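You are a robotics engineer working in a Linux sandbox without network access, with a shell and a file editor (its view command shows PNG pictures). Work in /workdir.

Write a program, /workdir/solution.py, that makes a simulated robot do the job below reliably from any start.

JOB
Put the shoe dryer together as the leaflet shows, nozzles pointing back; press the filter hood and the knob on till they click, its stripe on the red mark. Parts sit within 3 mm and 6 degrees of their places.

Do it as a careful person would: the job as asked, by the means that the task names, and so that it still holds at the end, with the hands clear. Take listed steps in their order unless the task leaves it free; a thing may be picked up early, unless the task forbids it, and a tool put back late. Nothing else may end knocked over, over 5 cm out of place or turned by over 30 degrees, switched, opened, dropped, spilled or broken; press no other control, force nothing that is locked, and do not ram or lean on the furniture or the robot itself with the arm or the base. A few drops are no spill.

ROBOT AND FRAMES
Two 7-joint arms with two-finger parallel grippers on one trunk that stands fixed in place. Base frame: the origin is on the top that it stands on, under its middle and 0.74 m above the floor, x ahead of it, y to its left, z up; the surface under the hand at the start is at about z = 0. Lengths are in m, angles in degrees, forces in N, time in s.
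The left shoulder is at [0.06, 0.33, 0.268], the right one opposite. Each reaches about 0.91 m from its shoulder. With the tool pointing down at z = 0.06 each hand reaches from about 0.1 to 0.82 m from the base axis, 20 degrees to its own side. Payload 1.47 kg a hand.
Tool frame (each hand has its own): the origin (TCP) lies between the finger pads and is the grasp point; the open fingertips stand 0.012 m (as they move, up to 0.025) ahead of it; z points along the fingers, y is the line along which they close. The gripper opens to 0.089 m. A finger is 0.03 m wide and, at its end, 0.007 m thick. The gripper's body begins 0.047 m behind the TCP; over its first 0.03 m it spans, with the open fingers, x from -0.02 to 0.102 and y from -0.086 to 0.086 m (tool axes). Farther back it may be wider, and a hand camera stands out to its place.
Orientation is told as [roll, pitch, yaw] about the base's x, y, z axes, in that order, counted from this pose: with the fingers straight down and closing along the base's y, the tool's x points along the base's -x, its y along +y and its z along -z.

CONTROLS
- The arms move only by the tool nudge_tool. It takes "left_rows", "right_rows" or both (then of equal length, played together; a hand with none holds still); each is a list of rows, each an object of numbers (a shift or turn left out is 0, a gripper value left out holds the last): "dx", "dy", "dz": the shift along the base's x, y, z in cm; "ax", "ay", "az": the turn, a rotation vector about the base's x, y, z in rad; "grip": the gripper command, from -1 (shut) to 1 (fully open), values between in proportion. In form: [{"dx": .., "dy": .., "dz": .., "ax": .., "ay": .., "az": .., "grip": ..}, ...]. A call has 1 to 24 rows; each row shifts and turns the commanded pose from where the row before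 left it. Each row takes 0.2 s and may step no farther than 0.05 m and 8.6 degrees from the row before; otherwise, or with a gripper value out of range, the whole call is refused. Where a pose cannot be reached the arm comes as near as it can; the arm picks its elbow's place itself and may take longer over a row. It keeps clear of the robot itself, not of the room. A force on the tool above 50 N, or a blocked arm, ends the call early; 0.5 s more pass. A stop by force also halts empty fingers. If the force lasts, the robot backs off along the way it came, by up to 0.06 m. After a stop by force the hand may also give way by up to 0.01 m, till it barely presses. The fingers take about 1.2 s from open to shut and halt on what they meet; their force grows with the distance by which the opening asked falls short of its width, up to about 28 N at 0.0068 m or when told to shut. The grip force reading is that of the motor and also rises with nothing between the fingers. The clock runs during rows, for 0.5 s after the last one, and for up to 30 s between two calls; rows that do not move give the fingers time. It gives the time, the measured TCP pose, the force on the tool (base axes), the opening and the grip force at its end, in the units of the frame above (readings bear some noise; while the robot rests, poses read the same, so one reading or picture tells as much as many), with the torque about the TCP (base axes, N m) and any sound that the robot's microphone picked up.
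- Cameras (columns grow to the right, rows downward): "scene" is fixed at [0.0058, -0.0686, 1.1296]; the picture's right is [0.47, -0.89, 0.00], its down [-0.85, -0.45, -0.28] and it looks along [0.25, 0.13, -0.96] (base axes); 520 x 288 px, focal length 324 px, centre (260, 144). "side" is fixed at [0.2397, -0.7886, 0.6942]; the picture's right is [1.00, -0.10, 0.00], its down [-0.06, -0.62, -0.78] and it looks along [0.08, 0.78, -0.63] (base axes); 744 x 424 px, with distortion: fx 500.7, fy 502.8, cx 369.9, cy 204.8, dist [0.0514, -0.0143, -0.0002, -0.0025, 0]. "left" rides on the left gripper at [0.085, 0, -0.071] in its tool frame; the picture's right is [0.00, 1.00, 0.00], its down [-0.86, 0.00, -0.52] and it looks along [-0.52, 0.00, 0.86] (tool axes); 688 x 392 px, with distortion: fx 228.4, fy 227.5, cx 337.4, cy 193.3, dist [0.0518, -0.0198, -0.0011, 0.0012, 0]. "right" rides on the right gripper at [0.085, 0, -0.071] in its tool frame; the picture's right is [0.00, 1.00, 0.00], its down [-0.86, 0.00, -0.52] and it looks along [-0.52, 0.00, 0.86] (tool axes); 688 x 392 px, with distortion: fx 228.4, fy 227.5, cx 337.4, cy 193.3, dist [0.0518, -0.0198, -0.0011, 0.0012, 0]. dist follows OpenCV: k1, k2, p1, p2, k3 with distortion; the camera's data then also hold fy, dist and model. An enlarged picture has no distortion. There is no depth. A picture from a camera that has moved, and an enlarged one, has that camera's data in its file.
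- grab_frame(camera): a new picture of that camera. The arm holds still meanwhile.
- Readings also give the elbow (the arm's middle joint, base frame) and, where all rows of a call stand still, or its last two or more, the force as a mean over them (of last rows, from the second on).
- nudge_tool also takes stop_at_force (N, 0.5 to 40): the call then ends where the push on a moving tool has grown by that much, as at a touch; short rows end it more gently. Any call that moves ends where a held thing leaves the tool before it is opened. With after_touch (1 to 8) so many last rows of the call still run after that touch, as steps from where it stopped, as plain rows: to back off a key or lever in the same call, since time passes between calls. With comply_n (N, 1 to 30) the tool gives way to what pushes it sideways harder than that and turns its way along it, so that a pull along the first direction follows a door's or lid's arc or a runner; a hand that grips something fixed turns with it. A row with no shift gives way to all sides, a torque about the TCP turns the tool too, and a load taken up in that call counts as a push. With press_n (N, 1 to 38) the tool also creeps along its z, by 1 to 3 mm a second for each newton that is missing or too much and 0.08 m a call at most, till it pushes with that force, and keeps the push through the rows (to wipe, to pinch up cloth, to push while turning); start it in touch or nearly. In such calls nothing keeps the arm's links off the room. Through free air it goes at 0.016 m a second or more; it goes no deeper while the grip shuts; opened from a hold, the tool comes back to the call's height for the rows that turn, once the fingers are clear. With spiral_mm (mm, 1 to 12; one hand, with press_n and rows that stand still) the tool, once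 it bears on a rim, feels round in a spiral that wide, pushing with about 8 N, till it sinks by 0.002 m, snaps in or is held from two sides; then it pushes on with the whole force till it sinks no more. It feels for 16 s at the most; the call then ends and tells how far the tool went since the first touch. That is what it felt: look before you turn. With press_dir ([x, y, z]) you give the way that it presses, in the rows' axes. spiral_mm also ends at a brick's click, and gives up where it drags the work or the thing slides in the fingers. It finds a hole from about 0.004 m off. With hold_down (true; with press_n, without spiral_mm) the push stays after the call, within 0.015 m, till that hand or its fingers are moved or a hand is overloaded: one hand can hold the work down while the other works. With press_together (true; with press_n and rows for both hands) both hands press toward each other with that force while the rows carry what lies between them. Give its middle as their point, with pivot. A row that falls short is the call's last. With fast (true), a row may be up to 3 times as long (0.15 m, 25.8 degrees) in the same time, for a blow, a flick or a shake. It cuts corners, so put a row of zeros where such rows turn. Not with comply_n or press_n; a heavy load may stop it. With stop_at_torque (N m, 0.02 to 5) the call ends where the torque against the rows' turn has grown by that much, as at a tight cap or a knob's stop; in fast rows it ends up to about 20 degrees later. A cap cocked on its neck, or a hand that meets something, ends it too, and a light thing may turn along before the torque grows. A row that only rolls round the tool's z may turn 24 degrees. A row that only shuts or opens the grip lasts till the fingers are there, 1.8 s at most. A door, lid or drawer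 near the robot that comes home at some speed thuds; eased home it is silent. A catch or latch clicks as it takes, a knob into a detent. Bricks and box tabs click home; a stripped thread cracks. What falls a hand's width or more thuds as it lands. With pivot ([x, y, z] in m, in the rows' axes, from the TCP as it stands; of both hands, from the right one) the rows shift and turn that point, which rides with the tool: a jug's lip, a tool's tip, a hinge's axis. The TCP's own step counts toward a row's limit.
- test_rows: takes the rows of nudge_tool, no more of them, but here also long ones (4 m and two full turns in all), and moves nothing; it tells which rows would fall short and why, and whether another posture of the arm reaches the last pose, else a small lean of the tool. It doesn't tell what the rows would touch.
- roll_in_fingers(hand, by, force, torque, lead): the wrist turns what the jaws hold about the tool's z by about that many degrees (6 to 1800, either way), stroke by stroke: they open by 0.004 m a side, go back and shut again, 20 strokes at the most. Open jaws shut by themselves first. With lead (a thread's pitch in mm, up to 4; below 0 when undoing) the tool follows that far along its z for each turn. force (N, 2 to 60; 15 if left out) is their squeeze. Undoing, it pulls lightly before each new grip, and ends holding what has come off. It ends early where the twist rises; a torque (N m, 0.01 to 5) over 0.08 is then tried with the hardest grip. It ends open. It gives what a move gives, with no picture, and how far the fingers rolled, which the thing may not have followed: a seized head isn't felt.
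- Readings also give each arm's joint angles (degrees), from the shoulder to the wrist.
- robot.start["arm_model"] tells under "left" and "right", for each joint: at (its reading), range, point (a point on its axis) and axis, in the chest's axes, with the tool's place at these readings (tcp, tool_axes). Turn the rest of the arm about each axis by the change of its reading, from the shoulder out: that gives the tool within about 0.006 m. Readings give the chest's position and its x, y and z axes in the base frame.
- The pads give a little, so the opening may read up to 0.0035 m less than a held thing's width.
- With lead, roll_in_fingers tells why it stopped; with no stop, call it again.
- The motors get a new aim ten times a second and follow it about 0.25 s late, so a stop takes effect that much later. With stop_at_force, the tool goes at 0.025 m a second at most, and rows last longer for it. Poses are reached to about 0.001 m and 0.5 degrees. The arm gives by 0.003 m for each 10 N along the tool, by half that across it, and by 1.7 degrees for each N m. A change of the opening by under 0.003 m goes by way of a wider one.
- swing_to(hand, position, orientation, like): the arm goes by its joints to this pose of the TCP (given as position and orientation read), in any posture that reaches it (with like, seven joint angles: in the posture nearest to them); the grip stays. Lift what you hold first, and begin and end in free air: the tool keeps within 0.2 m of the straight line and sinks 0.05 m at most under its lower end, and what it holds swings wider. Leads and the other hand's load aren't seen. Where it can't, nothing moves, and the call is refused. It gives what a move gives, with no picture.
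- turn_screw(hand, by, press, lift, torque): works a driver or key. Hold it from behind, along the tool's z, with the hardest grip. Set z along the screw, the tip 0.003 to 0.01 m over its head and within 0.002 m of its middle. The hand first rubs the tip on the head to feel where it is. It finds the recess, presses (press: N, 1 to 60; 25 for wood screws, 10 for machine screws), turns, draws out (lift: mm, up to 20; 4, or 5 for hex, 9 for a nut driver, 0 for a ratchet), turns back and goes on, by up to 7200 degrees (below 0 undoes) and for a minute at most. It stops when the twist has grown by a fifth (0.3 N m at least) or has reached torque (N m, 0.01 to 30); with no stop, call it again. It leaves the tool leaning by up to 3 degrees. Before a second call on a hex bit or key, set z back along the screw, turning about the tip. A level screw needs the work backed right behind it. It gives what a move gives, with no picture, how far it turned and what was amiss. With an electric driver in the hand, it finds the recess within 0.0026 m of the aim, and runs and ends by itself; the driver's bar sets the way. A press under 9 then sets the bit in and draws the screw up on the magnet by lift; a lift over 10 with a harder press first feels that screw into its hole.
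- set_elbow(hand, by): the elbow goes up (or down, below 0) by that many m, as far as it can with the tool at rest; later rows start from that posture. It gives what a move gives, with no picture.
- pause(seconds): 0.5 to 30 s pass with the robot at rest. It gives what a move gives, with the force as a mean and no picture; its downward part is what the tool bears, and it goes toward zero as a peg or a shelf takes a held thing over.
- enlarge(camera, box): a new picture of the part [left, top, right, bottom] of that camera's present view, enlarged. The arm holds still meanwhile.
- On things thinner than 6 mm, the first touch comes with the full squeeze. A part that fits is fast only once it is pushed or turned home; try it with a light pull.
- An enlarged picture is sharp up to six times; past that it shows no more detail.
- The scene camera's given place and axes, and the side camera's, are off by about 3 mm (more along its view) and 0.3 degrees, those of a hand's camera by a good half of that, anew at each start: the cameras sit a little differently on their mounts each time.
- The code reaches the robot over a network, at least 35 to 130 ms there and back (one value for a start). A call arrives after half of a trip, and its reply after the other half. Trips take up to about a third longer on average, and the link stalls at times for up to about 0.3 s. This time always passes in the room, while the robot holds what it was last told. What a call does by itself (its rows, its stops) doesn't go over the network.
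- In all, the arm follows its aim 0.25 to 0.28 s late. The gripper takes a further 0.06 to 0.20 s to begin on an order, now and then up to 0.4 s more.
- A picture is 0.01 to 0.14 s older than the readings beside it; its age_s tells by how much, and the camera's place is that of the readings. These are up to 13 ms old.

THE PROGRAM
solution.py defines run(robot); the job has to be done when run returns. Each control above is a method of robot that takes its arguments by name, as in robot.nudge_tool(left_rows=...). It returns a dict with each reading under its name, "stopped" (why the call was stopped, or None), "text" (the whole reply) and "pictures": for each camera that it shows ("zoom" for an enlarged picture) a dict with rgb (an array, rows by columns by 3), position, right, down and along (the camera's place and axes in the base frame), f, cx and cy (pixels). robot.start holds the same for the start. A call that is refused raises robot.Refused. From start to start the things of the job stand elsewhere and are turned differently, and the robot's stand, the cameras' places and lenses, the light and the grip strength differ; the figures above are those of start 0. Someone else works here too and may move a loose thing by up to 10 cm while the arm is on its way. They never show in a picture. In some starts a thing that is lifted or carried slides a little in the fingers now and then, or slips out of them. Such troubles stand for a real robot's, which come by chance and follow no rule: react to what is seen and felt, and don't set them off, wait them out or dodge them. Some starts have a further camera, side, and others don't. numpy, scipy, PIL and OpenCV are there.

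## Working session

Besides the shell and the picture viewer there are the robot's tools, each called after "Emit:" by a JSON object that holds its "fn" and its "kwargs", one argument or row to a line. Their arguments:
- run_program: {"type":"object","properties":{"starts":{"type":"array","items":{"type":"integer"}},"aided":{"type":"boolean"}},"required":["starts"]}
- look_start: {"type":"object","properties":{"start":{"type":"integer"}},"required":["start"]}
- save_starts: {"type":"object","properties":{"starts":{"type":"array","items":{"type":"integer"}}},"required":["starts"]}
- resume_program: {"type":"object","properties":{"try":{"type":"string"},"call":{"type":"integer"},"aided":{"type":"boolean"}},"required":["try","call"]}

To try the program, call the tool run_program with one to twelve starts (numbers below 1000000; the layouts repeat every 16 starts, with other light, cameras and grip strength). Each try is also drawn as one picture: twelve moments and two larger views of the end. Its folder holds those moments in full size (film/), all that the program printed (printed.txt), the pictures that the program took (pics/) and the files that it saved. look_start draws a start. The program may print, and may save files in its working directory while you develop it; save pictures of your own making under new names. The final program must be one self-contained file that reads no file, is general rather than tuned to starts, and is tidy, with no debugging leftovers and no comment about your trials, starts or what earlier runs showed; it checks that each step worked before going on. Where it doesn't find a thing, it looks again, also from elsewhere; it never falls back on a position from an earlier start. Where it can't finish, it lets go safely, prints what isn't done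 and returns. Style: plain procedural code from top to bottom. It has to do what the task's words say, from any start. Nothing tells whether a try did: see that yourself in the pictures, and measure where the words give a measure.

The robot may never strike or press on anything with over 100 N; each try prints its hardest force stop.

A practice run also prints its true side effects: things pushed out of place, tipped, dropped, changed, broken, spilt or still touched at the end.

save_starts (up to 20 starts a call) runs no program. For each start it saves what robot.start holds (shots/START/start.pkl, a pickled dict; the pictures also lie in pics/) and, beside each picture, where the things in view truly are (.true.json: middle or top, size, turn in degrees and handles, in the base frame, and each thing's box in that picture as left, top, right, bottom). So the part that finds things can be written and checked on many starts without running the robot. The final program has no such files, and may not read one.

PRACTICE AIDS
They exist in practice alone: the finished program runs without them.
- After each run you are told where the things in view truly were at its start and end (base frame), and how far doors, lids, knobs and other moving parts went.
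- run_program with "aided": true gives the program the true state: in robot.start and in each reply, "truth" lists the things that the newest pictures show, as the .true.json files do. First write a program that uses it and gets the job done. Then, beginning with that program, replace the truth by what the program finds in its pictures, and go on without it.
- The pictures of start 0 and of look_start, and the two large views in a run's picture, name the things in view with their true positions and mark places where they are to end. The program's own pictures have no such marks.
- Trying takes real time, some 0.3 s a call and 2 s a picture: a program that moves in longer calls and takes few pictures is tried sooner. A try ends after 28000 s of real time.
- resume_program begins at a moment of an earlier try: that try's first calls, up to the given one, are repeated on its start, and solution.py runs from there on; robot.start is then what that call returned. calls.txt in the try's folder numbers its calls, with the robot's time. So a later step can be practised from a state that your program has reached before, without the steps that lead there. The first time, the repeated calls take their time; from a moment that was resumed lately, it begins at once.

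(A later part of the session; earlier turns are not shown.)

View /workdir/runs/002_start0/pics/007_left.png

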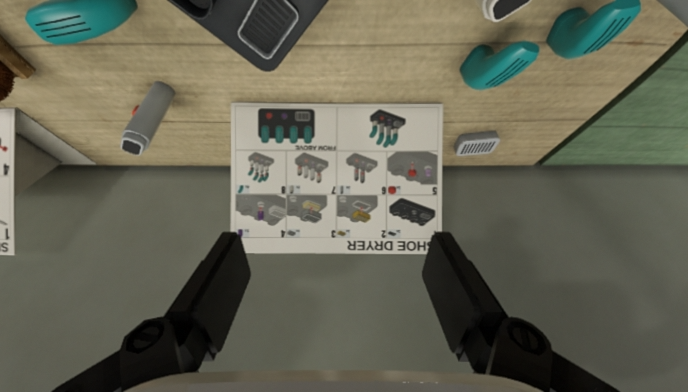

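View /workdir/runs/002_start0/pics/008_zoom.png

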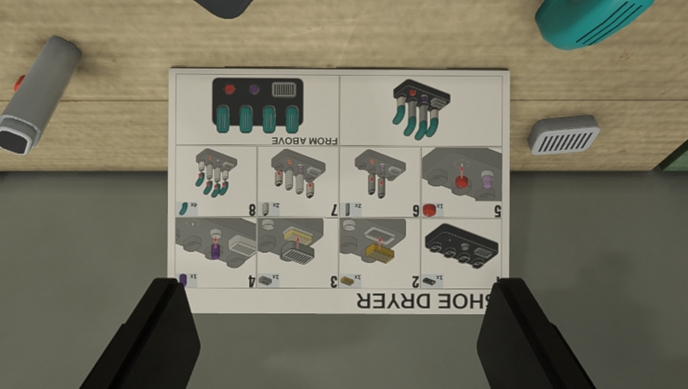

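View /workdir/runs/002_start0/pics/004_zoom.png

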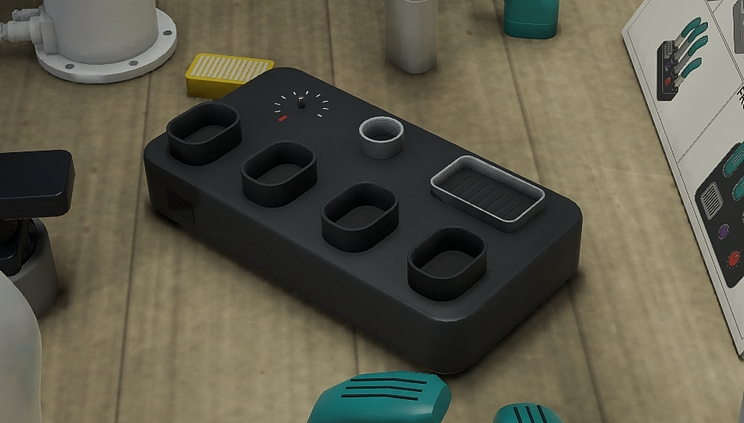

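View /workdir/runs/002_start0/film.png

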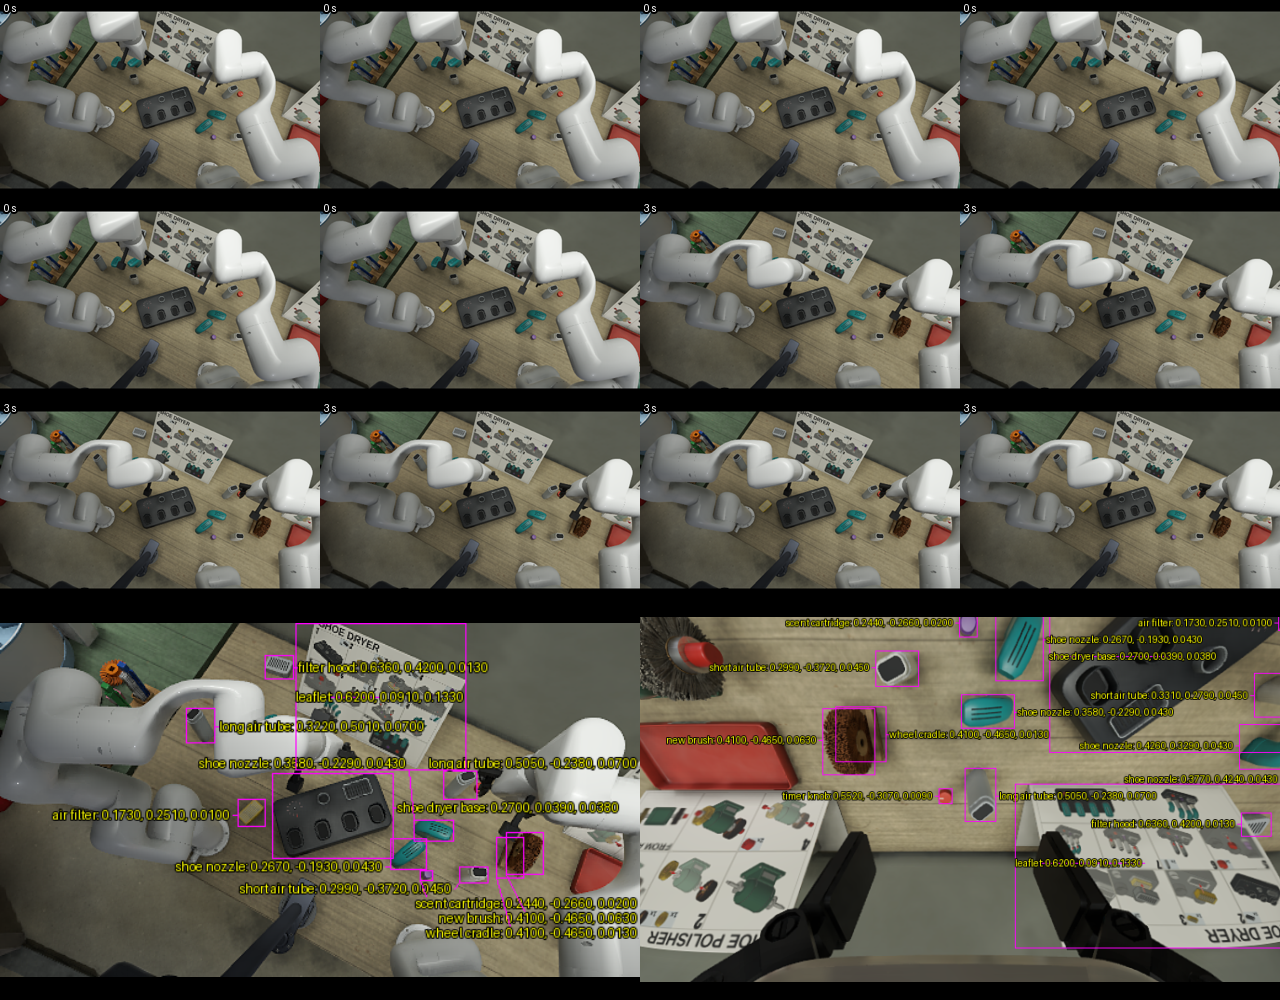

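```bash
cd /workdir; cat > solution.py <<'E'
import numpy as np
def run(robot):
    r=robot.nudge_tool(left_rows=[{'dy':-2.5,'dx':1.5,'dz':-2,'ay':-0.1}]*5, right_rows=[{'dy':-4}]*5)
    r=robot.nudge_tool(left_rows=[{'dx':1.0,'dz':0}]*5)
    r=robot.grab_frame(camera='left')
    p=r['pictures']['left']
    print(p['position'])
    r=robot.enlarge(camera='left', box=[180,40,500,280])
E
python3 - <<'E'
import json
for i in range(16):
    T={}
    for c in ['scene','left','right','side']:
        try: j=json.load(open(f'/workdir/shots/{i}/pics/000_{c}.true.json'))
        except: continue
        for t in j['things']: T[(t['name'],tuple(t['centre']))]=t
    print('---',i,len(T))
    for k,t in sorted(T.items()): print('  ',t['name'],t['centre'],t['size'],t['yaw'],t['tilt'], {a:b for a,b in t.items() if a not in ('name','centre','size','yaw','tilt','box','foot_top_z')} or '')
E
```

```text
--- 0 14
   air filter [0.173, 0.251, 0.01] [0.07, 0.04, 0.02] 164.0 0 
   filter hood [0.636, 0.42, 0.013] [0.083, 0.053, 0.025] -82.0 0 
   leaflet [0.62, 0.091, 0.133] [0.42, 0.193, 0.265] -91.0 0 
   long air tube [0.322, 0.501, 0.07] [0.034, 0.048, 0.139] -103.0 0 
   long air tube [0.505, -0.238, 0.07] [0.034, 0.048, 0.139] -133.0 0 
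   scent cartridge [0.244, -0.266, 0.02] [0.025, 0.025, 0.04] 31.0 0 
   shoe dryer base [0.27, 0.039, 0.038] [0.31, 0.164, 0.076] 135.0 0 
   shoe nozzle [0.267, -0.193, 0.043] [0.043, 0.091, 0.085] -116.0 0 
   shoe nozzle [0.358, -0.229, 0.043] [0.043, 0.091, 0.085] -179.0 0 
   shoe nozzle [0.377, 0.424, 0.043] [0.043, 0.091, 0.085] 105.0 0 
   shoe nozzle [0.426, 0.329, 0.043] [0.043, 0.091, 0.085] 77.0 0 
   short air tube [0.299, -0.372, 0.045] [0.034, 0.048, 0.089] 24.0 0 
   short air tube [0.331, 0.279, 0.045] [0.034, 0.048, 0.089] 39.0 0 
   timer knob [0.552, -0.307, 0.009] [0.032, 0.032, 0.018] 179.0 0 
--- 1 15
   air filter [0.222, 0.516, 0.01] [0.07, 0.04, 0.02] 106.0 0 
   filter hood [0.025, 0.456, 0.013] [0.083, 0.053, 0.025] -33.0 0 
   leaflet [0.542, 0.135, 0.133] [0.42, 0.193, 0.265] -90.0 0 
   long air tube [0.304, 0.582, 0.07] [0.034, 0.048, 0.139] 148.0 0 
   long air tube [0.308, -0.163, 0.07] [0.034, 0.048, 0.139] 37.0 0 
   scent cartridge [0.337, 0.134, 0.02] [0.025, 0.025, 0.04] 138.0 0 
   shoe dryer base [0.173, 0.075, 0.038] [0.31, 0.164, 0.076] 98.0 0 
   shoe nozzle [0.255, 0.406, 0.043] [0.043, 0.091, 0.085] -60.0 0 
   shoe nozzle [0.331, -0.261, 0.043] [0.043, 0.091, 0.085] 152.0 0 
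   shoe nozzle [0.369, -0.044, 0.043] [0.043, 0.091, 0.085] 125.0 0 
   shoe nozzle [0.406, 0.402, 0.043] [0.043, 0.091, 0.085] 64.0 0 
   short air tube [0.411, -0.149, 0.045] [0.034, 0.048, 0.089] 28.0 0 
   short air tube [0.457, 0.515, 0.045] [0.034, 0.048, 0.089] -158.0 0 
   timer knob [0.021, -0.132, 0.009] [0.032, 0.032, 0.018] -166.0 0 
   wall brush [0.236, 0.835, 0.096] [0.04, 0.032, 0.171] -90.0 0 
--- 2 14
   air filter [0.133, 0.226, 0.01] [0.07, 0.04, 0.02] -122.0 0 
   filter hood [0.112, 0.008, 0.013] [0.083, 0.053, 0.025] 117.0 0 
   leaflet [0.615, -0.001, 0.133] [0.42, 0.193, 0.265] -85.0 0 
   long air tube [0.406, -0.302, 0.07] [0.034, 0.048, 0.139] -160.0 0 
   long air tube [0.52, 0.312, 0.07] [0.034, 0.048, 0.139] 88.0 0 
   scent cartridge [0.469, -0.014, 0.02] [0.025, 0.025, 0.04] -96.0 0 
   shoe dryer base [0.35, -0.005, 0.038] [0.31, 0.164, 0.076] -90.0 0 
   shoe nozzle [0.166, -0.235, 0.043] [0.043, 0.091, 0.085] 141.0 0 
   shoe nozzle [0.315, -0.398, 0.043] [0.043, 0.091, 0.085] 131.0 0 
   shoe nozzle [0.323, 0.236, 0.043] [0.043, 0.091, 0.085] -84.0 0 
   shoe nozzle [0.413, 0.348, 0.043] [0.043, 0.091, 0.085] -51.0 0 
   short air tube [0.188, 0.327, 0.045] [0.034, 0.048, 0.089] -155.0 0 
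   short air tube [0.498, -0.402, 0.045] [0.034, 0.048, 0.089] -34.0 0 
   timer knob [0.216, -0.067, 0.009] [0.032, 0.032, 0.018] 34.0 0 
--- 3 16
   air filter [0.209, 0.073, 0.01] [0.07, 0.04, 0.02] 121.0 0 
   filter hood [0.193, 0.398, 0.013] [0.083, 0.053, 0.025] -134.0 0 
   leaflet [0.628, 0.077, 0.133] [0.42, 0.193, 0.265] -93.0 0 
   long air tube [0.444, 0.255, 0.07] [0.034, 0.048, 0.139] 1.0 0 
   long air tube [0.527, -0.208, 0.07] [0.034, 0.048, 0.139] -57.0 0 
   new brush [0.41, -0.515, 0.063] [0.109, 0.109, 0.036] 0.0 90 
   scent cartridge [0.383, -0.404, 0.02] [0.025, 0.025, 0.04] -138.0 0 
   shoe dryer base [0.375, 0.022, 0.038] [0.31, 0.164, 0.076] -98.0 0 
   shoe nozzle [0.33, 0.232, 0.043] [0.043, 0.091, 0.085] -80.0 0 
   shoe nozzle [0.352, -0.272, 0.043] [0.043, 0.091, 0.085] -155.0 0 
   shoe nozzle [0.418, 0.43, 0.043] [0.043, 0.091, 0.085] 43.0 0 
   shoe nozzle [0.488, -0.304, 0.043] [0.043, 0.091, 0.085] 55.0 0 
   short air tube [0.244, -0.243, 0.045] [0.034, 0.048, 0.089] 141.0 0 
   short air tube [0.325, 0.324, 0.045] [0.034, 0.048, 0.089] 175.0 0 
   timer knob [0.227, -0.371, 0.009] [0.032, 0.032, 0.018] 85.0 0 
   wheel cradle [0.41, -0.515, 0.013] [0.064, 0.1, 0.026] -90.0 0 
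--- 4 14
   air filter [0.172, -0.016, 0.01] [0.07, 0.04, 0.02] 10.0 0 
   filter hood [0.222, 0.095, 0.013] [0.083, 0.053, 0.025] 114.0 0 
   leaflet [0.629, 0.016, 0.133] [0.42, 0.193, 0.265] -90.0 0 
   long air tube [0.193, -0.234, 0.07] [0.034, 0.048, 0.139] 143.0 0 
   long air tube [0.408, 0.229, 0.07] [0.034, 0.048, 0.139] -27.0 0 
   scent cartridge [0.59, -0.283, 0.02] [0.025, 0.025, 0.04] -117.0 0 
   shoe dryer base [0.38, -0.01, 0.038] [0.31, 0.164, 0.076] -86.0 0 
   shoe nozzle [0.242, 0.231, 0.043] [0.043, 0.091, 0.085] -156.0 0 
   shoe nozzle [0.27, -0.405, 0.043] [0.043, 0.091, 0.085] 48.0 0 
   shoe nozzle [0.394, 0.368, 0.043] [0.043, 0.091, 0.085] 45.0 0 
   shoe nozzle [0.402, -0.284, 0.043] [0.043, 0.091, 0.085] 67.0 0 
   short air tube [0.421, -0.423, 0.045] [0.034, 0.048, 0.089] 175.0 0 
   short air tube [0.487, 0.274, 0.045] [0.034, 0.048, 0.089] -164.0 0 
   timer knob [0.172, -0.104, 0.009] [0.032, 0.032, 0.018] -174.0 0 
--- 5 16
   air filter [0.513, 0.217, 0.01] [0.07, 0.04, 0.02] -97.0 0 
   filter hood [0.237, 0.31, 0.013] [0.083, 0.053, 0.025] 98.0 0 
   leaflet [0.639, -0.07, 0.133] [0.42, 0.193, 0.265] -91.0 0 
   long air tube [0.065, -0.445, 0.07] [0.034, 0.048, 0.139] 156.0 0 
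   long air tube [0.483, 0.037, 0.07] [0.034, 0.048, 0.139] -74.0 0 
   new brush [0.41, -0.615, 0.063] [0.109, 0.109, 0.036] 0.0 90 
   scent cartridge [0.185, -0.145, 0.02] [0.025, 0.025, 0.04] -175.0 0 
   shoe dryer base [0.338, -0.077, 0.038] [0.31, 0.164, 0.076] -91.0 0 
   shoe nozzle [0.242, -0.445, 0.043] [0.043, 0.091, 0.085] 68.0 0 
   shoe nozzle [0.274, -0.319, 0.043] [0.043, 0.091, 0.085] -30.0 0 
   shoe nozzle [0.355, 0.214, 0.043] [0.043, 0.091, 0.085] 112.0 0 
   shoe nozzle [0.397, 0.123, 0.043] [0.043, 0.091, 0.085] -98.0 0 
   short air tube [0.386, 0.349, 0.045] [0.034, 0.048, 0.089] -50.0 0 
   short air tube [0.542, -0.472, 0.045] [0.034, 0.048, 0.089] 29.0 0 
   timer knob [0.192, -0.27, 0.009] [0.032, 0.032, 0.018] 4.0 0 
   wheel cradle [0.41, -0.615, 0.013] [0.064, 0.1, 0.026] -90.0 0 
--- 6 16
   air filter [0.179, -0.074, 0.01] [0.07, 0.04, 0.02] -122.0 0 
   filter hood [0.148, 0.206, 0.013] [0.083, 0.053, 0.025] -120.0 0 
   leaflet [0.628, -0.101, 0.133] [0.42, 0.193, 0.265] -90.0 0 
   long air tube [0.387, 0.177, 0.07] [0.034, 0.048, 0.139] -108.0 0 
   long air tube [0.473, -0.344, 0.07] [0.034, 0.048, 0.139] 71.0 0 
   new brush [0.41, -0.615, 0.063] [0.109, 0.109, 0.036] 0.0 90 
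   scent cartridge [0.206, -0.493, 0.02] [0.025, 0.025, 0.04] 120.0 0 
   shoe dryer base [0.406, -0.074, 0.038] [0.31, 0.164, 0.076] -93.0 0 
   shoe nozzle [0.365, -0.293, 0.043] [0.043, 0.091, 0.085] -96.0 0 
   shoe nozzle [0.42, 0.29, 0.043] [0.043, 0.091, 0.085] 99.0 0 
   shoe nozzle [0.564, 0.19, 0.043] [0.043, 0.091, 0.085] -144.0 0 
   shoe nozzle [0.576, -0.412, 0.043] [0.043, 0.091, 0.085] -145.0 0 
   short air tube [0.263, -0.386, 0.045] [0.034, 0.048, 0.089] -33.0 0 
   short air tube [0.303, 0.195, 0.045] [0.034, 0.048, 0.089] -122.0 0 
   timer knob [0.227, -0.198, 0.009] [0.032, 0.032, 0.018] -89.0 0 
   wheel cradle [0.41, -0.615, 0.013] [0.064, 0.1, 0.026] -90.0 0 
--- 7 15
   air filter [0.429, 0.214, 0.01] [0.07, 0.04, 0.02] 158.0 0 
   filter hood [0.3, 0.38, 0.013] [0.083, 0.053, 0.025] 84.0 0 
   leaflet [0.629, 0.077, 0.133] [0.42, 0.193, 0.265] -92.0 0 
   long air tube [0.386, 0.436, 0.07] [0.034, 0.048, 0.139] 157.0 0 
   long air tube [0.598, -0.209, 0.07] [0.034, 0.048, 0.139] 134.0 0 
   new brush [0.41, -0.465, 0.063] [0.109, 0.109, 0.036] 0.0 90 
   scent cartridge [0.275, -0.149, 0.02] [0.025, 0.025, 0.04] 36.0 0 
   shoe dryer base [0.34, 0.033, 0.038] [0.31, 0.164, 0.076] 173.0 0 
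   shoe nozzle [0.109, 0.209, 0.043] [0.043, 0.091, 0.085] 95.0 0 
   shoe nozzle [0.311, -0.308, 0.043] [0.043, 0.091, 0.085] -174.0 0 
   shoe nozzle [0.43, -0.199, 0.043] [0.043, 0.091, 0.085] 177.0 0 
   shoe nozzle [0.43, 0.32, 0.043] [0.043, 0.091, 0.085] 153.0 0 
   short air tube [0.193, 0.278, 0.045] [0.034, 0.048, 0.089] -8.0 0 
   short air tube [0.354, -0.149, 0.045] [0.034, 0.048, 0.089] -109.0 0 
   timer knob [0.162, -0.178, 0.009] [0.032, 0.032, 0.018] -26.0 0 
--- 8 14
   air filter [0.167, 0.184, 0.01] [0.07, 0.04, 0.02] -3.0 0 
   filter hood [0.209, 0.427, 0.013] [0.083, 0.053, 0.025] -131.0 0 
   leaflet [0.642, 0.009, 0.133] [0.42, 0.193, 0.265] -91.0 0 
   long air tube [0.083, -0.038, 0.07] [0.034, 0.048, 0.139] -176.0 0 
   long air tube [0.498, 0.246, 0.07] [0.034, 0.048, 0.139] 128.0 0 
   scent cartridge [0.224, -0.065, 0.02] [0.025, 0.025, 0.04] 8.0 0 
   shoe dryer base [0.358, 0.001, 0.038] [0.31, 0.164, 0.076] -92.0 0 
   shoe nozzle [0.172, -0.003, 0.043] [0.043, 0.091, 0.085] -101.0 0 
   shoe nozzle [0.293, 0.318, 0.043] [0.043, 0.091, 0.085] 119.0 0 
   shoe nozzle [0.32, -0.268, 0.043] [0.043, 0.091, 0.085] 22.0 0 
   shoe nozzle [0.437, 0.361, 0.043] [0.043, 0.091, 0.085] 82.0 0 
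   short air tube [0.226, -0.24, 0.045] [0.034, 0.048, 0.089] 89.0 0 
   short air tube [0.488, 0.066, 0.045] [0.034, 0.048, 0.089] 59.0 0 
   timer knob [0.499, -0.15, 0.009] [0.032, 0.032, 0.018] -25.0 0 
--- 9 14
   air filter [0.342, 0.278, 0.01] [0.07, 0.04, 0.02] -68.0 0 
   filter hood [0.263, 0.257, 0.013] [0.083, 0.053, 0.025] -92.0 0 
   leaflet [0.639, 0.072, 0.133] [0.42, 0.193, 0.265] -89.0 0 
   long air tube [0.322, -0.163, 0.07] [0.034, 0.048, 0.139] -133.0 0 
   long air tube [0.487, 0.182, 0.07] [0.034, 0.048, 0.139] 9.0 0 
   scent cartridge [0.391, -0.225, 0.02] [0.025, 0.025, 0.04] 94.0 0 
   shoe dryer base [0.35, 0.045, 0.038] [0.31, 0.164, 0.076] -90.0 0 
   shoe nozzle [0.165, 0.205, 0.043] [0.043, 0.091, 0.085] 99.0 0 
   shoe nozzle [0.177, 0.117, 0.043] [0.043, 0.091, 0.085] -89.0 0 
   shoe nozzle [0.379, 0.394, 0.043] [0.043, 0.091, 0.085] 123.0 0 
   shoe nozzle [0.513, -0.295, 0.043] [0.043, 0.091, 0.085] -179.0 0 
   short air tube [0.341, -0.39, 0.045] [0.034, 0.048, 0.089] 103.0 0 
   short air tube [0.48, 0.292, 0.045] [0.034, 0.048, 0.089] -12.0 0 
   timer knob [0.194, -0.209, 0.009] [0.032, 0.032, 0.018] 155.0 0 
--- 10 16
   air filter [0.136, -0.073, 0.01] [0.07, 0.04, 0.02] -73.0 0 
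   filter hood [0.544, 0.346, 0.013] [0.083, 0.053, 0.025] -98.0 0 
   leaflet [0.63, 0.037, 0.133] [0.42, 0.193, 0.265] -90.0 0 
   long air tube [0.489, 0.108, 0.07] [0.034, 0.048, 0.139] 22.0 0 
   long air tube [0.524, -0.246, 0.07] [0.034, 0.048, 0.139] -65.0 0 
   new brush [0.41, -0.515, 0.063] [0.109, 0.109, 0.036] 0.0 90 
   scent cartridge [0.138, 0.017, 0.02] [0.025, 0.025, 0.04] -158.0 0 
   shoe dryer base [0.335, -0.006, 0.038] [0.31, 0.164, 0.076] -79.0 0 
   shoe nozzle [0.097, -0.202, 0.043] [0.043, 0.091, 0.085] 158.0 0 
   shoe nozzle [0.158, 0.207, 0.043] [0.043, 0.091, 0.085] -88.0 0 
   shoe nozzle [0.291, 0.268, 0.043] [0.043, 0.091, 0.085] -98.0 0 
   shoe nozzle [0.311, -0.321, 0.043] [0.043, 0.091, 0.085] -118.0 0 
   short air tube [0.176, 0.405, 0.045] [0.034, 0.048, 0.089] -133.0 0 
   short air tube [0.426, -0.228, 0.045] [0.034, 0.048, 0.089] 87.0 0 
   timer knob [0.465, -0.378, 0.009] [0.032, 0.032, 0.018] 82.0 0 
   wheel cradle [0.41, -0.515, 0.013] [0.064, 0.1, 0.026] -90.0 0 
--- 11 16
   air filter [0.209, 0.353, 0.01] [0.07, 0.04, 0.02] -60.0 0 
   filter hood [0.528, 0.453, 0.013] [0.083, 0.053, 0.025] -6.0 0 
   leaflet [0.629, 0.11, 0.133] [0.42, 0.193, 0.265] -88.0 0 
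   long air tube [0.282, -0.188, 0.07] [0.034, 0.048, 0.139] 155.0 0 
   long air tube [0.45, 0.085, 0.07] [0.034, 0.048, 0.139] -170.0 0 
   new brush [0.41, -0.415, 0.063] [0.109, 0.109, 0.036] 0.0 90 
   scent cartridge [0.203, -0.187, 0.02] [0.025, 0.025, 0.04] -121.0 0 
   shoe dryer base [0.226, 0.06, 0.038] [0.31, 0.164, 0.076] 134.0 0 
   shoe nozzle [0.134, 0.497, 0.043] [0.043, 0.091, 0.085] 23.0 0 
   shoe nozzle [0.318, 0.338, 0.043] [0.043, 0.091, 0.085] 9.0 0 
   shoe nozzle [0.385, -0.239, 0.043] [0.043, 0.091, 0.085] 23.0 0 
   shoe nozzle [0.446, -0.008, 0.043] [0.043, 0.091, 0.085] -177.0 0 
   short air tube [0.446, 0.177, 0.045] [0.034, 0.048, 0.089] 103.0 0 
   short air tube [0.566, -0.155, 0.045] [0.034, 0.048, 0.089] 14.0 0 
   timer knob [0.307, -0.313, 0.009] [0.032, 0.032, 0.018] 138.0 0 
   wheel cradle [0.41, -0.415, 0.013] [0.064, 0.1, 0.026] -90.0 0 
--- 12 16
   air filter [0.455, 0.309, 0.01] [0.07, 0.04, 0.02] -27.0 0 
   filter hood [0.092, 0.505, 0.013] [0.083, 0.053, 0.025] 67.0 0 
   leaflet [0.637, 0.109, 0.133] [0.42, 0.193, 0.265] -92.0 0 
   long air tube [0.261, 0.397, 0.07] [0.034, 0.048, 0.139] 3.0 0 
   long air tube [0.477, -0.202, 0.07] [0.034, 0.048, 0.139] 18.0 0 
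   new brush [0.41, -0.415, 0.063] [0.109, 0.109, 0.036] 0.0 90 
   scent cartridge [0.109, 0.049, 0.02] [0.025, 0.025, 0.04] 5.0 0 
   shoe dryer base [0.343, 0.108, 0.038] [0.31, 0.164, 0.076] -15.0 0 
   shoe nozzle [0.205, 0.309, 0.043] [0.043, 0.091, 0.085] -91.0 0 
   shoe nozzle [0.316, -0.283, 0.043] [0.043, 0.091, 0.085] 168.0 0 
   shoe nozzle [0.349, 0.329, 0.043] [0.043, 0.091, 0.085] -8.0 0 
   shoe nozzle [0.367, -0.125, 0.043] [0.043, 0.091, 0.085] -16.0 0 
   short air tube [0.174, -0.178, 0.045] [0.034, 0.048, 0.089] -108.0 0 
   short air tube [0.463, 0.503, 0.045] [0.034, 0.048, 0.089] -28.0 0 
   timer knob [0.576, -0.137, 0.009] [0.032, 0.032, 0.018] 2.0 0 
   wheel cradle [0.41, -0.415, 0.013] [0.064, 0.1, 0.026] -90.0 0 
--- 13 15
   air filter [0.271, 0.203, 0.01] [0.07, 0.04, 0.02] -102.0 0 
   filter hood [0.379, 0.417, 0.013] [0.083, 0.053, 0.025] -5.0 0 
   leaflet [0.625, -0.115, 0.133] [0.42, 0.193, 0.265] -86.0 0 
   long air tube [0.176, -0.286, 0.07] [0.034, 0.048, 0.139] -36.0 0 
   long air tube [0.263, 0.417, 0.07] [0.034, 0.048, 0.139] 58.0 0 
   new brush [0.41, -0.515, 0.063] [0.109, 0.109, 0.036] 0.0 90 
   scent cartridge [0.354, -0.387, 0.02] [0.025, 0.025, 0.04] 88.0 0 
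   shoe dryer base [0.279, -0.035, 0.038] [0.31, 0.164, 0.076] -177.0 0 
   shoe nozzle [0.136, 0.126, 0.043] [0.043, 0.091, 0.085] 136.0 0 
   shoe nozzle [0.283, -0.345, 0.043] [0.043, 0.091, 0.085] 30.0 0 
   shoe nozzle [0.355, -0.224, 0.043] [0.043, 0.091, 0.085] 94.0 0 
   shoe nozzle [0.385, 0.259, 0.043] [0.043, 0.091, 0.085] 179.0 0 
   short air tube [0.466, -0.279, 0.045] [0.034, 0.048, 0.089] 127.0 0 
   short air tube [0.534, 0.313, 0.045] [0.034, 0.048, 0.089] -10.0 0 
   timer knob [0.125, -0.205, 0.009] [0.032, 0.032, 0.018] -100.0 0 
--- 14 15
   air filter [0.18, 0.023, 0.01] [0.07, 0.04, 0.02] 166.0 0 
   filter hood [0.108, 0.185, 0.013] [0.083, 0.053, 0.025] 153.0 0 
   leaflet [0.642, -0.078, 0.133] [0.42, 0.193, 0.265] -91.0 0 
   long air tube [0.218, -0.164, 0.07] [0.034, 0.048, 0.139] 32.0 0 
   long air tube [0.472, 0.268, 0.07] [0.034, 0.048, 0.139] -158.0 0 
   new brush [0.41, -0.615, 0.063] [0.109, 0.109, 0.036] 0.0 90 
   scent cartridge [0.504, -0.436, 0.02] [0.025, 0.025, 0.04] 49.0 0 
   shoe dryer base [0.35, -0.105, 0.038] [0.31, 0.164, 0.076] -90.0 0 
   shoe nozzle [0.342, 0.33, 0.043] [0.043, 0.091, 0.085] 3.0 0 
   shoe nozzle [0.4, 0.176, 0.043] [0.043, 0.091, 0.085] 102.0 0 
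   shoe nozzle [0.416, -0.351, 0.043] [0.043, 0.091, 0.085] -48.0 0 
   shoe nozzle [0.577, -0.491, 0.043] [0.043, 0.091, 0.085] -157.0 0 
   short air tube [0.254, -0.436, 0.045] [0.034, 0.048, 0.089] 158.0 0 
   short air tube [0.491, 0.089, 0.045] [0.034, 0.048, 0.089] 128.0 0 
   timer knob [0.143, -0.241, 0.009] [0.032, 0.032, 0.018] -14.0 0 
--- 15 15
   air filter [0.244, 0.357, 0.01] [0.07, 0.04, 0.02] 41.0 0 
   filter hood [0.207, 0.571, 0.013] [0.083, 0.053, 0.025] 156.0 0 
   leaflet [0.638, 0.118, 0.133] [0.42, 0.193, 0.265] -88.0 0 
   long air tube [0.486, 0.055, 0.07] [0.034, 0.048, 0.139] 74.0 0 
   long air tube [0.542, -0.166, 0.07] [0.034, 0.048, 0.139] 30.0 0 
   new brush [0.41, -0.415, 0.063] [0.109, 0.109, 0.036] 0.0 90 
   scent cartridge [0.405, -0.227, 0.02] [0.025, 0.025, 0.04] -137.0 0 
   shoe dryer base [0.35, 0.095, 0.038] [0.31, 0.164, 0.076] -90.0 0 
   shoe nozzle [0.152, 0.018, 0.043] [0.043, 0.091, 0.085] -66.0 0 
   shoe nozzle [0.152, 0.17, 0.043] [0.043, 0.091, 0.085] 77.0 0 
   shoe nozzle [0.312, -0.181, 0.043] [0.043, 0.091, 0.085] 4.0 0 
   shoe nozzle [0.482, 0.234, 0.043] [0.043, 0.091, 0.085] -15.0 0 
   short air tube [0.415, 0.374, 0.045] [0.034, 0.048, 0.089] 166.0 0 
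   short air tube [0.456, -0.164, 0.045] [0.034, 0.048, 0.089] -53.0 0 
   timer knob [0.374, -0.287, 0.009] [0.032, 0.032, 0.018] 11.0 0 
```

Emit:
{"fn": "run_program", "kwargs": {
  "starts": [0],
  "aided": true
}}

```text
start 0: the program ran to its end; ended at 3 s after 4 calls; force stops 0; side effects: none; picture: runs/003_start0/film.png
truly, at the start (base frame, m): shoe dryer base middle [0.27, 0.039, 0.038], turned 135.0 degrees; short air tube middle [0.331, 0.279, 0.045], turned 39.0 degrees; shoe nozzle middle [0.377, 0.424, 0.043], turned 105.0 degrees; long air tube middle [0.322, 0.501, 0.07], turned -103.0 degrees; shoe nozzle middle [0.426, 0.329, 0.043], turned 77.0 degrees; long air tube middle [0.505, -0.238, 0.07], turned -133.0 degrees; shoe nozzle middle [0.267, -0.193, 0.043], turned -116.0 degrees; short air tube middle [0.299, -0.372, 0.045], turned 24.0 degrees; shoe nozzle middle [0.358, -0.229, 0.043], turned -179.0 degrees; air filter middle [0.173, 0.251, 0.01], turned 164.0 degrees; scent cartridge middle [0.244, -0.266, 0.02], turned 31.0 degrees; filter hood middle [0.636, 0.42, 0.013], turned -82.0 degrees; timer knob middle [0.552, -0.307, 0.009], turned 179.0 degrees; leaflet middle [0.62, 0.091, 0.133], turned -91.0 degrees
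truly, at the end (base frame, m): shoe dryer base middle [0.27, 0.039, 0.038], turned 135.0 degrees; short air tube middle [0.331, 0.279, 0.045], turned 39.0 degrees; shoe nozzle middle [0.377, 0.424, 0.043], turned 105.0 degrees; long air tube middle [0.322, 0.501, 0.07], turned -103.0 degrees; shoe nozzle middle [0.426, 0.329, 0.043], turned 77.0 degrees; long air tube middle [0.505, -0.238, 0.07], turned -133.0 degrees; shoe nozzle middle [0.267, -0.193, 0.043], turned -116.0 degrees; short air tube middle [0.299, -0.372, 0.045], turned 24.0 degrees; shoe nozzle middle [0.358, -0.229, 0.043], turned -179.0 degrees; air filter middle [0.173, 0.251, 0.01], turned 164.0 degrees; scent cartridge middle [0.244, -0.266, 0.02], turned 31.0 degrees; filter hood middle [0.636, 0.42, 0.013], turned -82.0 degrees; timer knob middle [0.552, -0.307, 0.009], turned 179.0 degrees; leaflet middle [0.62, 0.091, 0.133], turned -91.0 degrees; new brush middle [0.41, -0.465, 0.063], turned 0.0 degrees; wheel cradle middle [0.41, -0.465, 0.013], turned -90.0 degrees
[0.3421 0.0932 0.2934]
```

View /workdir/runs/003_start0/pics/003_left.png

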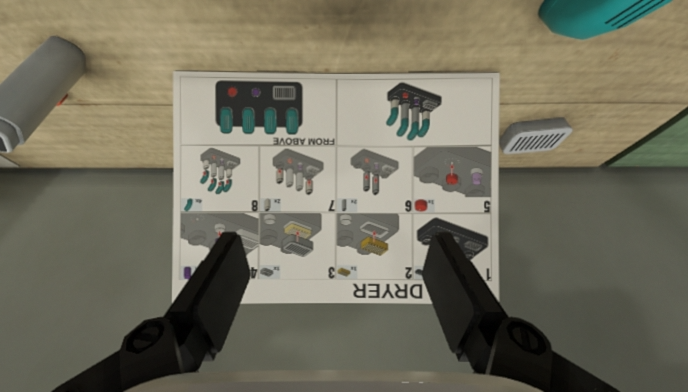

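```bash
cd /workdir; cat > solution.py <<'E'
import numpy as np
def run(robot):
    r=robot.nudge_tool(left_rows=[{'dy':-2.5,'dx':1.5,'dz':-2,'ay':-0.1}]*5, right_rows=[{'dy':-4}]*5)
    r=robot.nudge_tool(left_rows=[{'dx':1.0,'dz':0}]*5)
    r=robot.grab_frame(camera='left')
    p=r['pictures']['left']
    print(p['position'])
    for y0 in (70,125,180,235):
        for x0 in (170,255,340,425):
            r=robot.enlarge(camera='left', box=[x0,y0,x0+115,y0+65])
E
```

```text
(no output)
```

```bash
cd /workdir; cat > solution.py <<'E'
import numpy as np, cv2
def run(robot):
    r=robot.nudge_tool(left_rows=[{'dy':-2.5,'dx':1.5,'dz':-2,'ay':-0.1}]*5, right_rows=[{'dy':-4}]*5)
    r=robot.nudge_tool(left_rows=[{'dx':1.0,'dz':0}]*5)
    ims=[]
    for box in ([180,75,340,148],[335,75,495,148],[175,143,300,214],[270,143,395,214],[375,143,500,214]):
        r=robot.enlarge(camera='left', box=box)
        ims.append(r['pictures']['zoom']['rgb'][::-1,::-1])
    r=robot.nudge_tool(left_rows=[{'dx':1.0,'dz':1.6}]*5)
    r=robot.grab_frame(camera='left')
    for box in ([175,143,300,214],[270,143,395,214],[375,143,500,214]):
        r=robot.enlarge(camera='left', box=box)
        ims.append(r['pictures']['zoom']['rgb'][::-1,::-1])
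    ims=[cv2.resize(np.ascontiguousarray(i),(688,392)) for i in ims]
    cv2.imwrite('leaf.png',np.vstack([np.hstack(ims[i:i+2]) for i in (0,2,4,6)])[...,::-1])
E
```

```text
(no output)
```

Emit:
{"fn": "run_program", "kwargs": {
  "starts": [0]
}}

```text
start 0: the program ran to its end; ended at 6 s after 12 calls; force stops 0; side effects: none; picture: runs/004_start0/film.png
truly, at the start (base frame, m): shoe dryer base middle [0.27, 0.039, 0.038], turned 135.0 degrees; short air tube middle [0.331, 0.279, 0.045], turned 39.0 degrees; shoe nozzle middle [0.377, 0.424, 0.043], turned 105.0 degrees; long air tube middle [0.322, 0.501, 0.07], turned -103.0 degrees; shoe nozzle middle [0.426, 0.329, 0.043], turned 77.0 degrees; long air tube middle [0.505, -0.238, 0.07], turned -133.0 degrees; shoe nozzle middle [0.267, -0.193, 0.043], turned -116.0 degrees; short air tube middle [0.299, -0.372, 0.045], turned 24.0 degrees; shoe nozzle middle [0.358, -0.229, 0.043], turned -179.0 degrees; air filter middle [0.173, 0.251, 0.01], turned 164.0 degrees; scent cartridge middle [0.244, -0.266, 0.02], turned 31.0 degrees; filter hood middle [0.636, 0.42, 0.013], turned -82.0 degrees; timer knob middle [0.552, -0.307, 0.009], turned 179.0 degrees; leaflet middle [0.62, 0.091, 0.133], turned -91.0 degrees
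truly, at the end (base frame, m): shoe dryer base middle [0.27, 0.039, 0.038], turned 135.0 degrees; short air tube middle [0.331, 0.279, 0.045], turned 39.0 degrees; shoe nozzle middle [0.377, 0.424, 0.043], turned 105.0 degrees; long air tube middle [0.322, 0.501, 0.07], turned -103.0 degrees; shoe nozzle middle [0.426, 0.329, 0.043], turned 77.0 degrees; long air tube middle [0.505, -0.238, 0.07], turned -133.0 degrees; shoe nozzle middle [0.267, -0.193, 0.043], turned -116.0 degrees; short air tube middle [0.299, -0.372, 0.045], turned 24.0 degrees; shoe nozzle middle [0.358, -0.229, 0.043], turned -179.0 degrees; air filter middle [0.173, 0.251, 0.01], turned 164.0 degrees; scent cartridge middle [0.244, -0.266, 0.02], turned 31.0 degrees; filter hood middle [0.636, 0.42, 0.013], turned -82.0 degrees; timer knob middle [0.552, -0.307, 0.009], turned 179.0 degrees; leaflet middle [0.62, 0.091, 0.133], turned -91.0 degrees; new brush middle [0.41, -0.465, 0.063], turned 0.0 degrees; wheel cradle middle [0.41, -0.465, 0.013], turned -90.0 degrees
```

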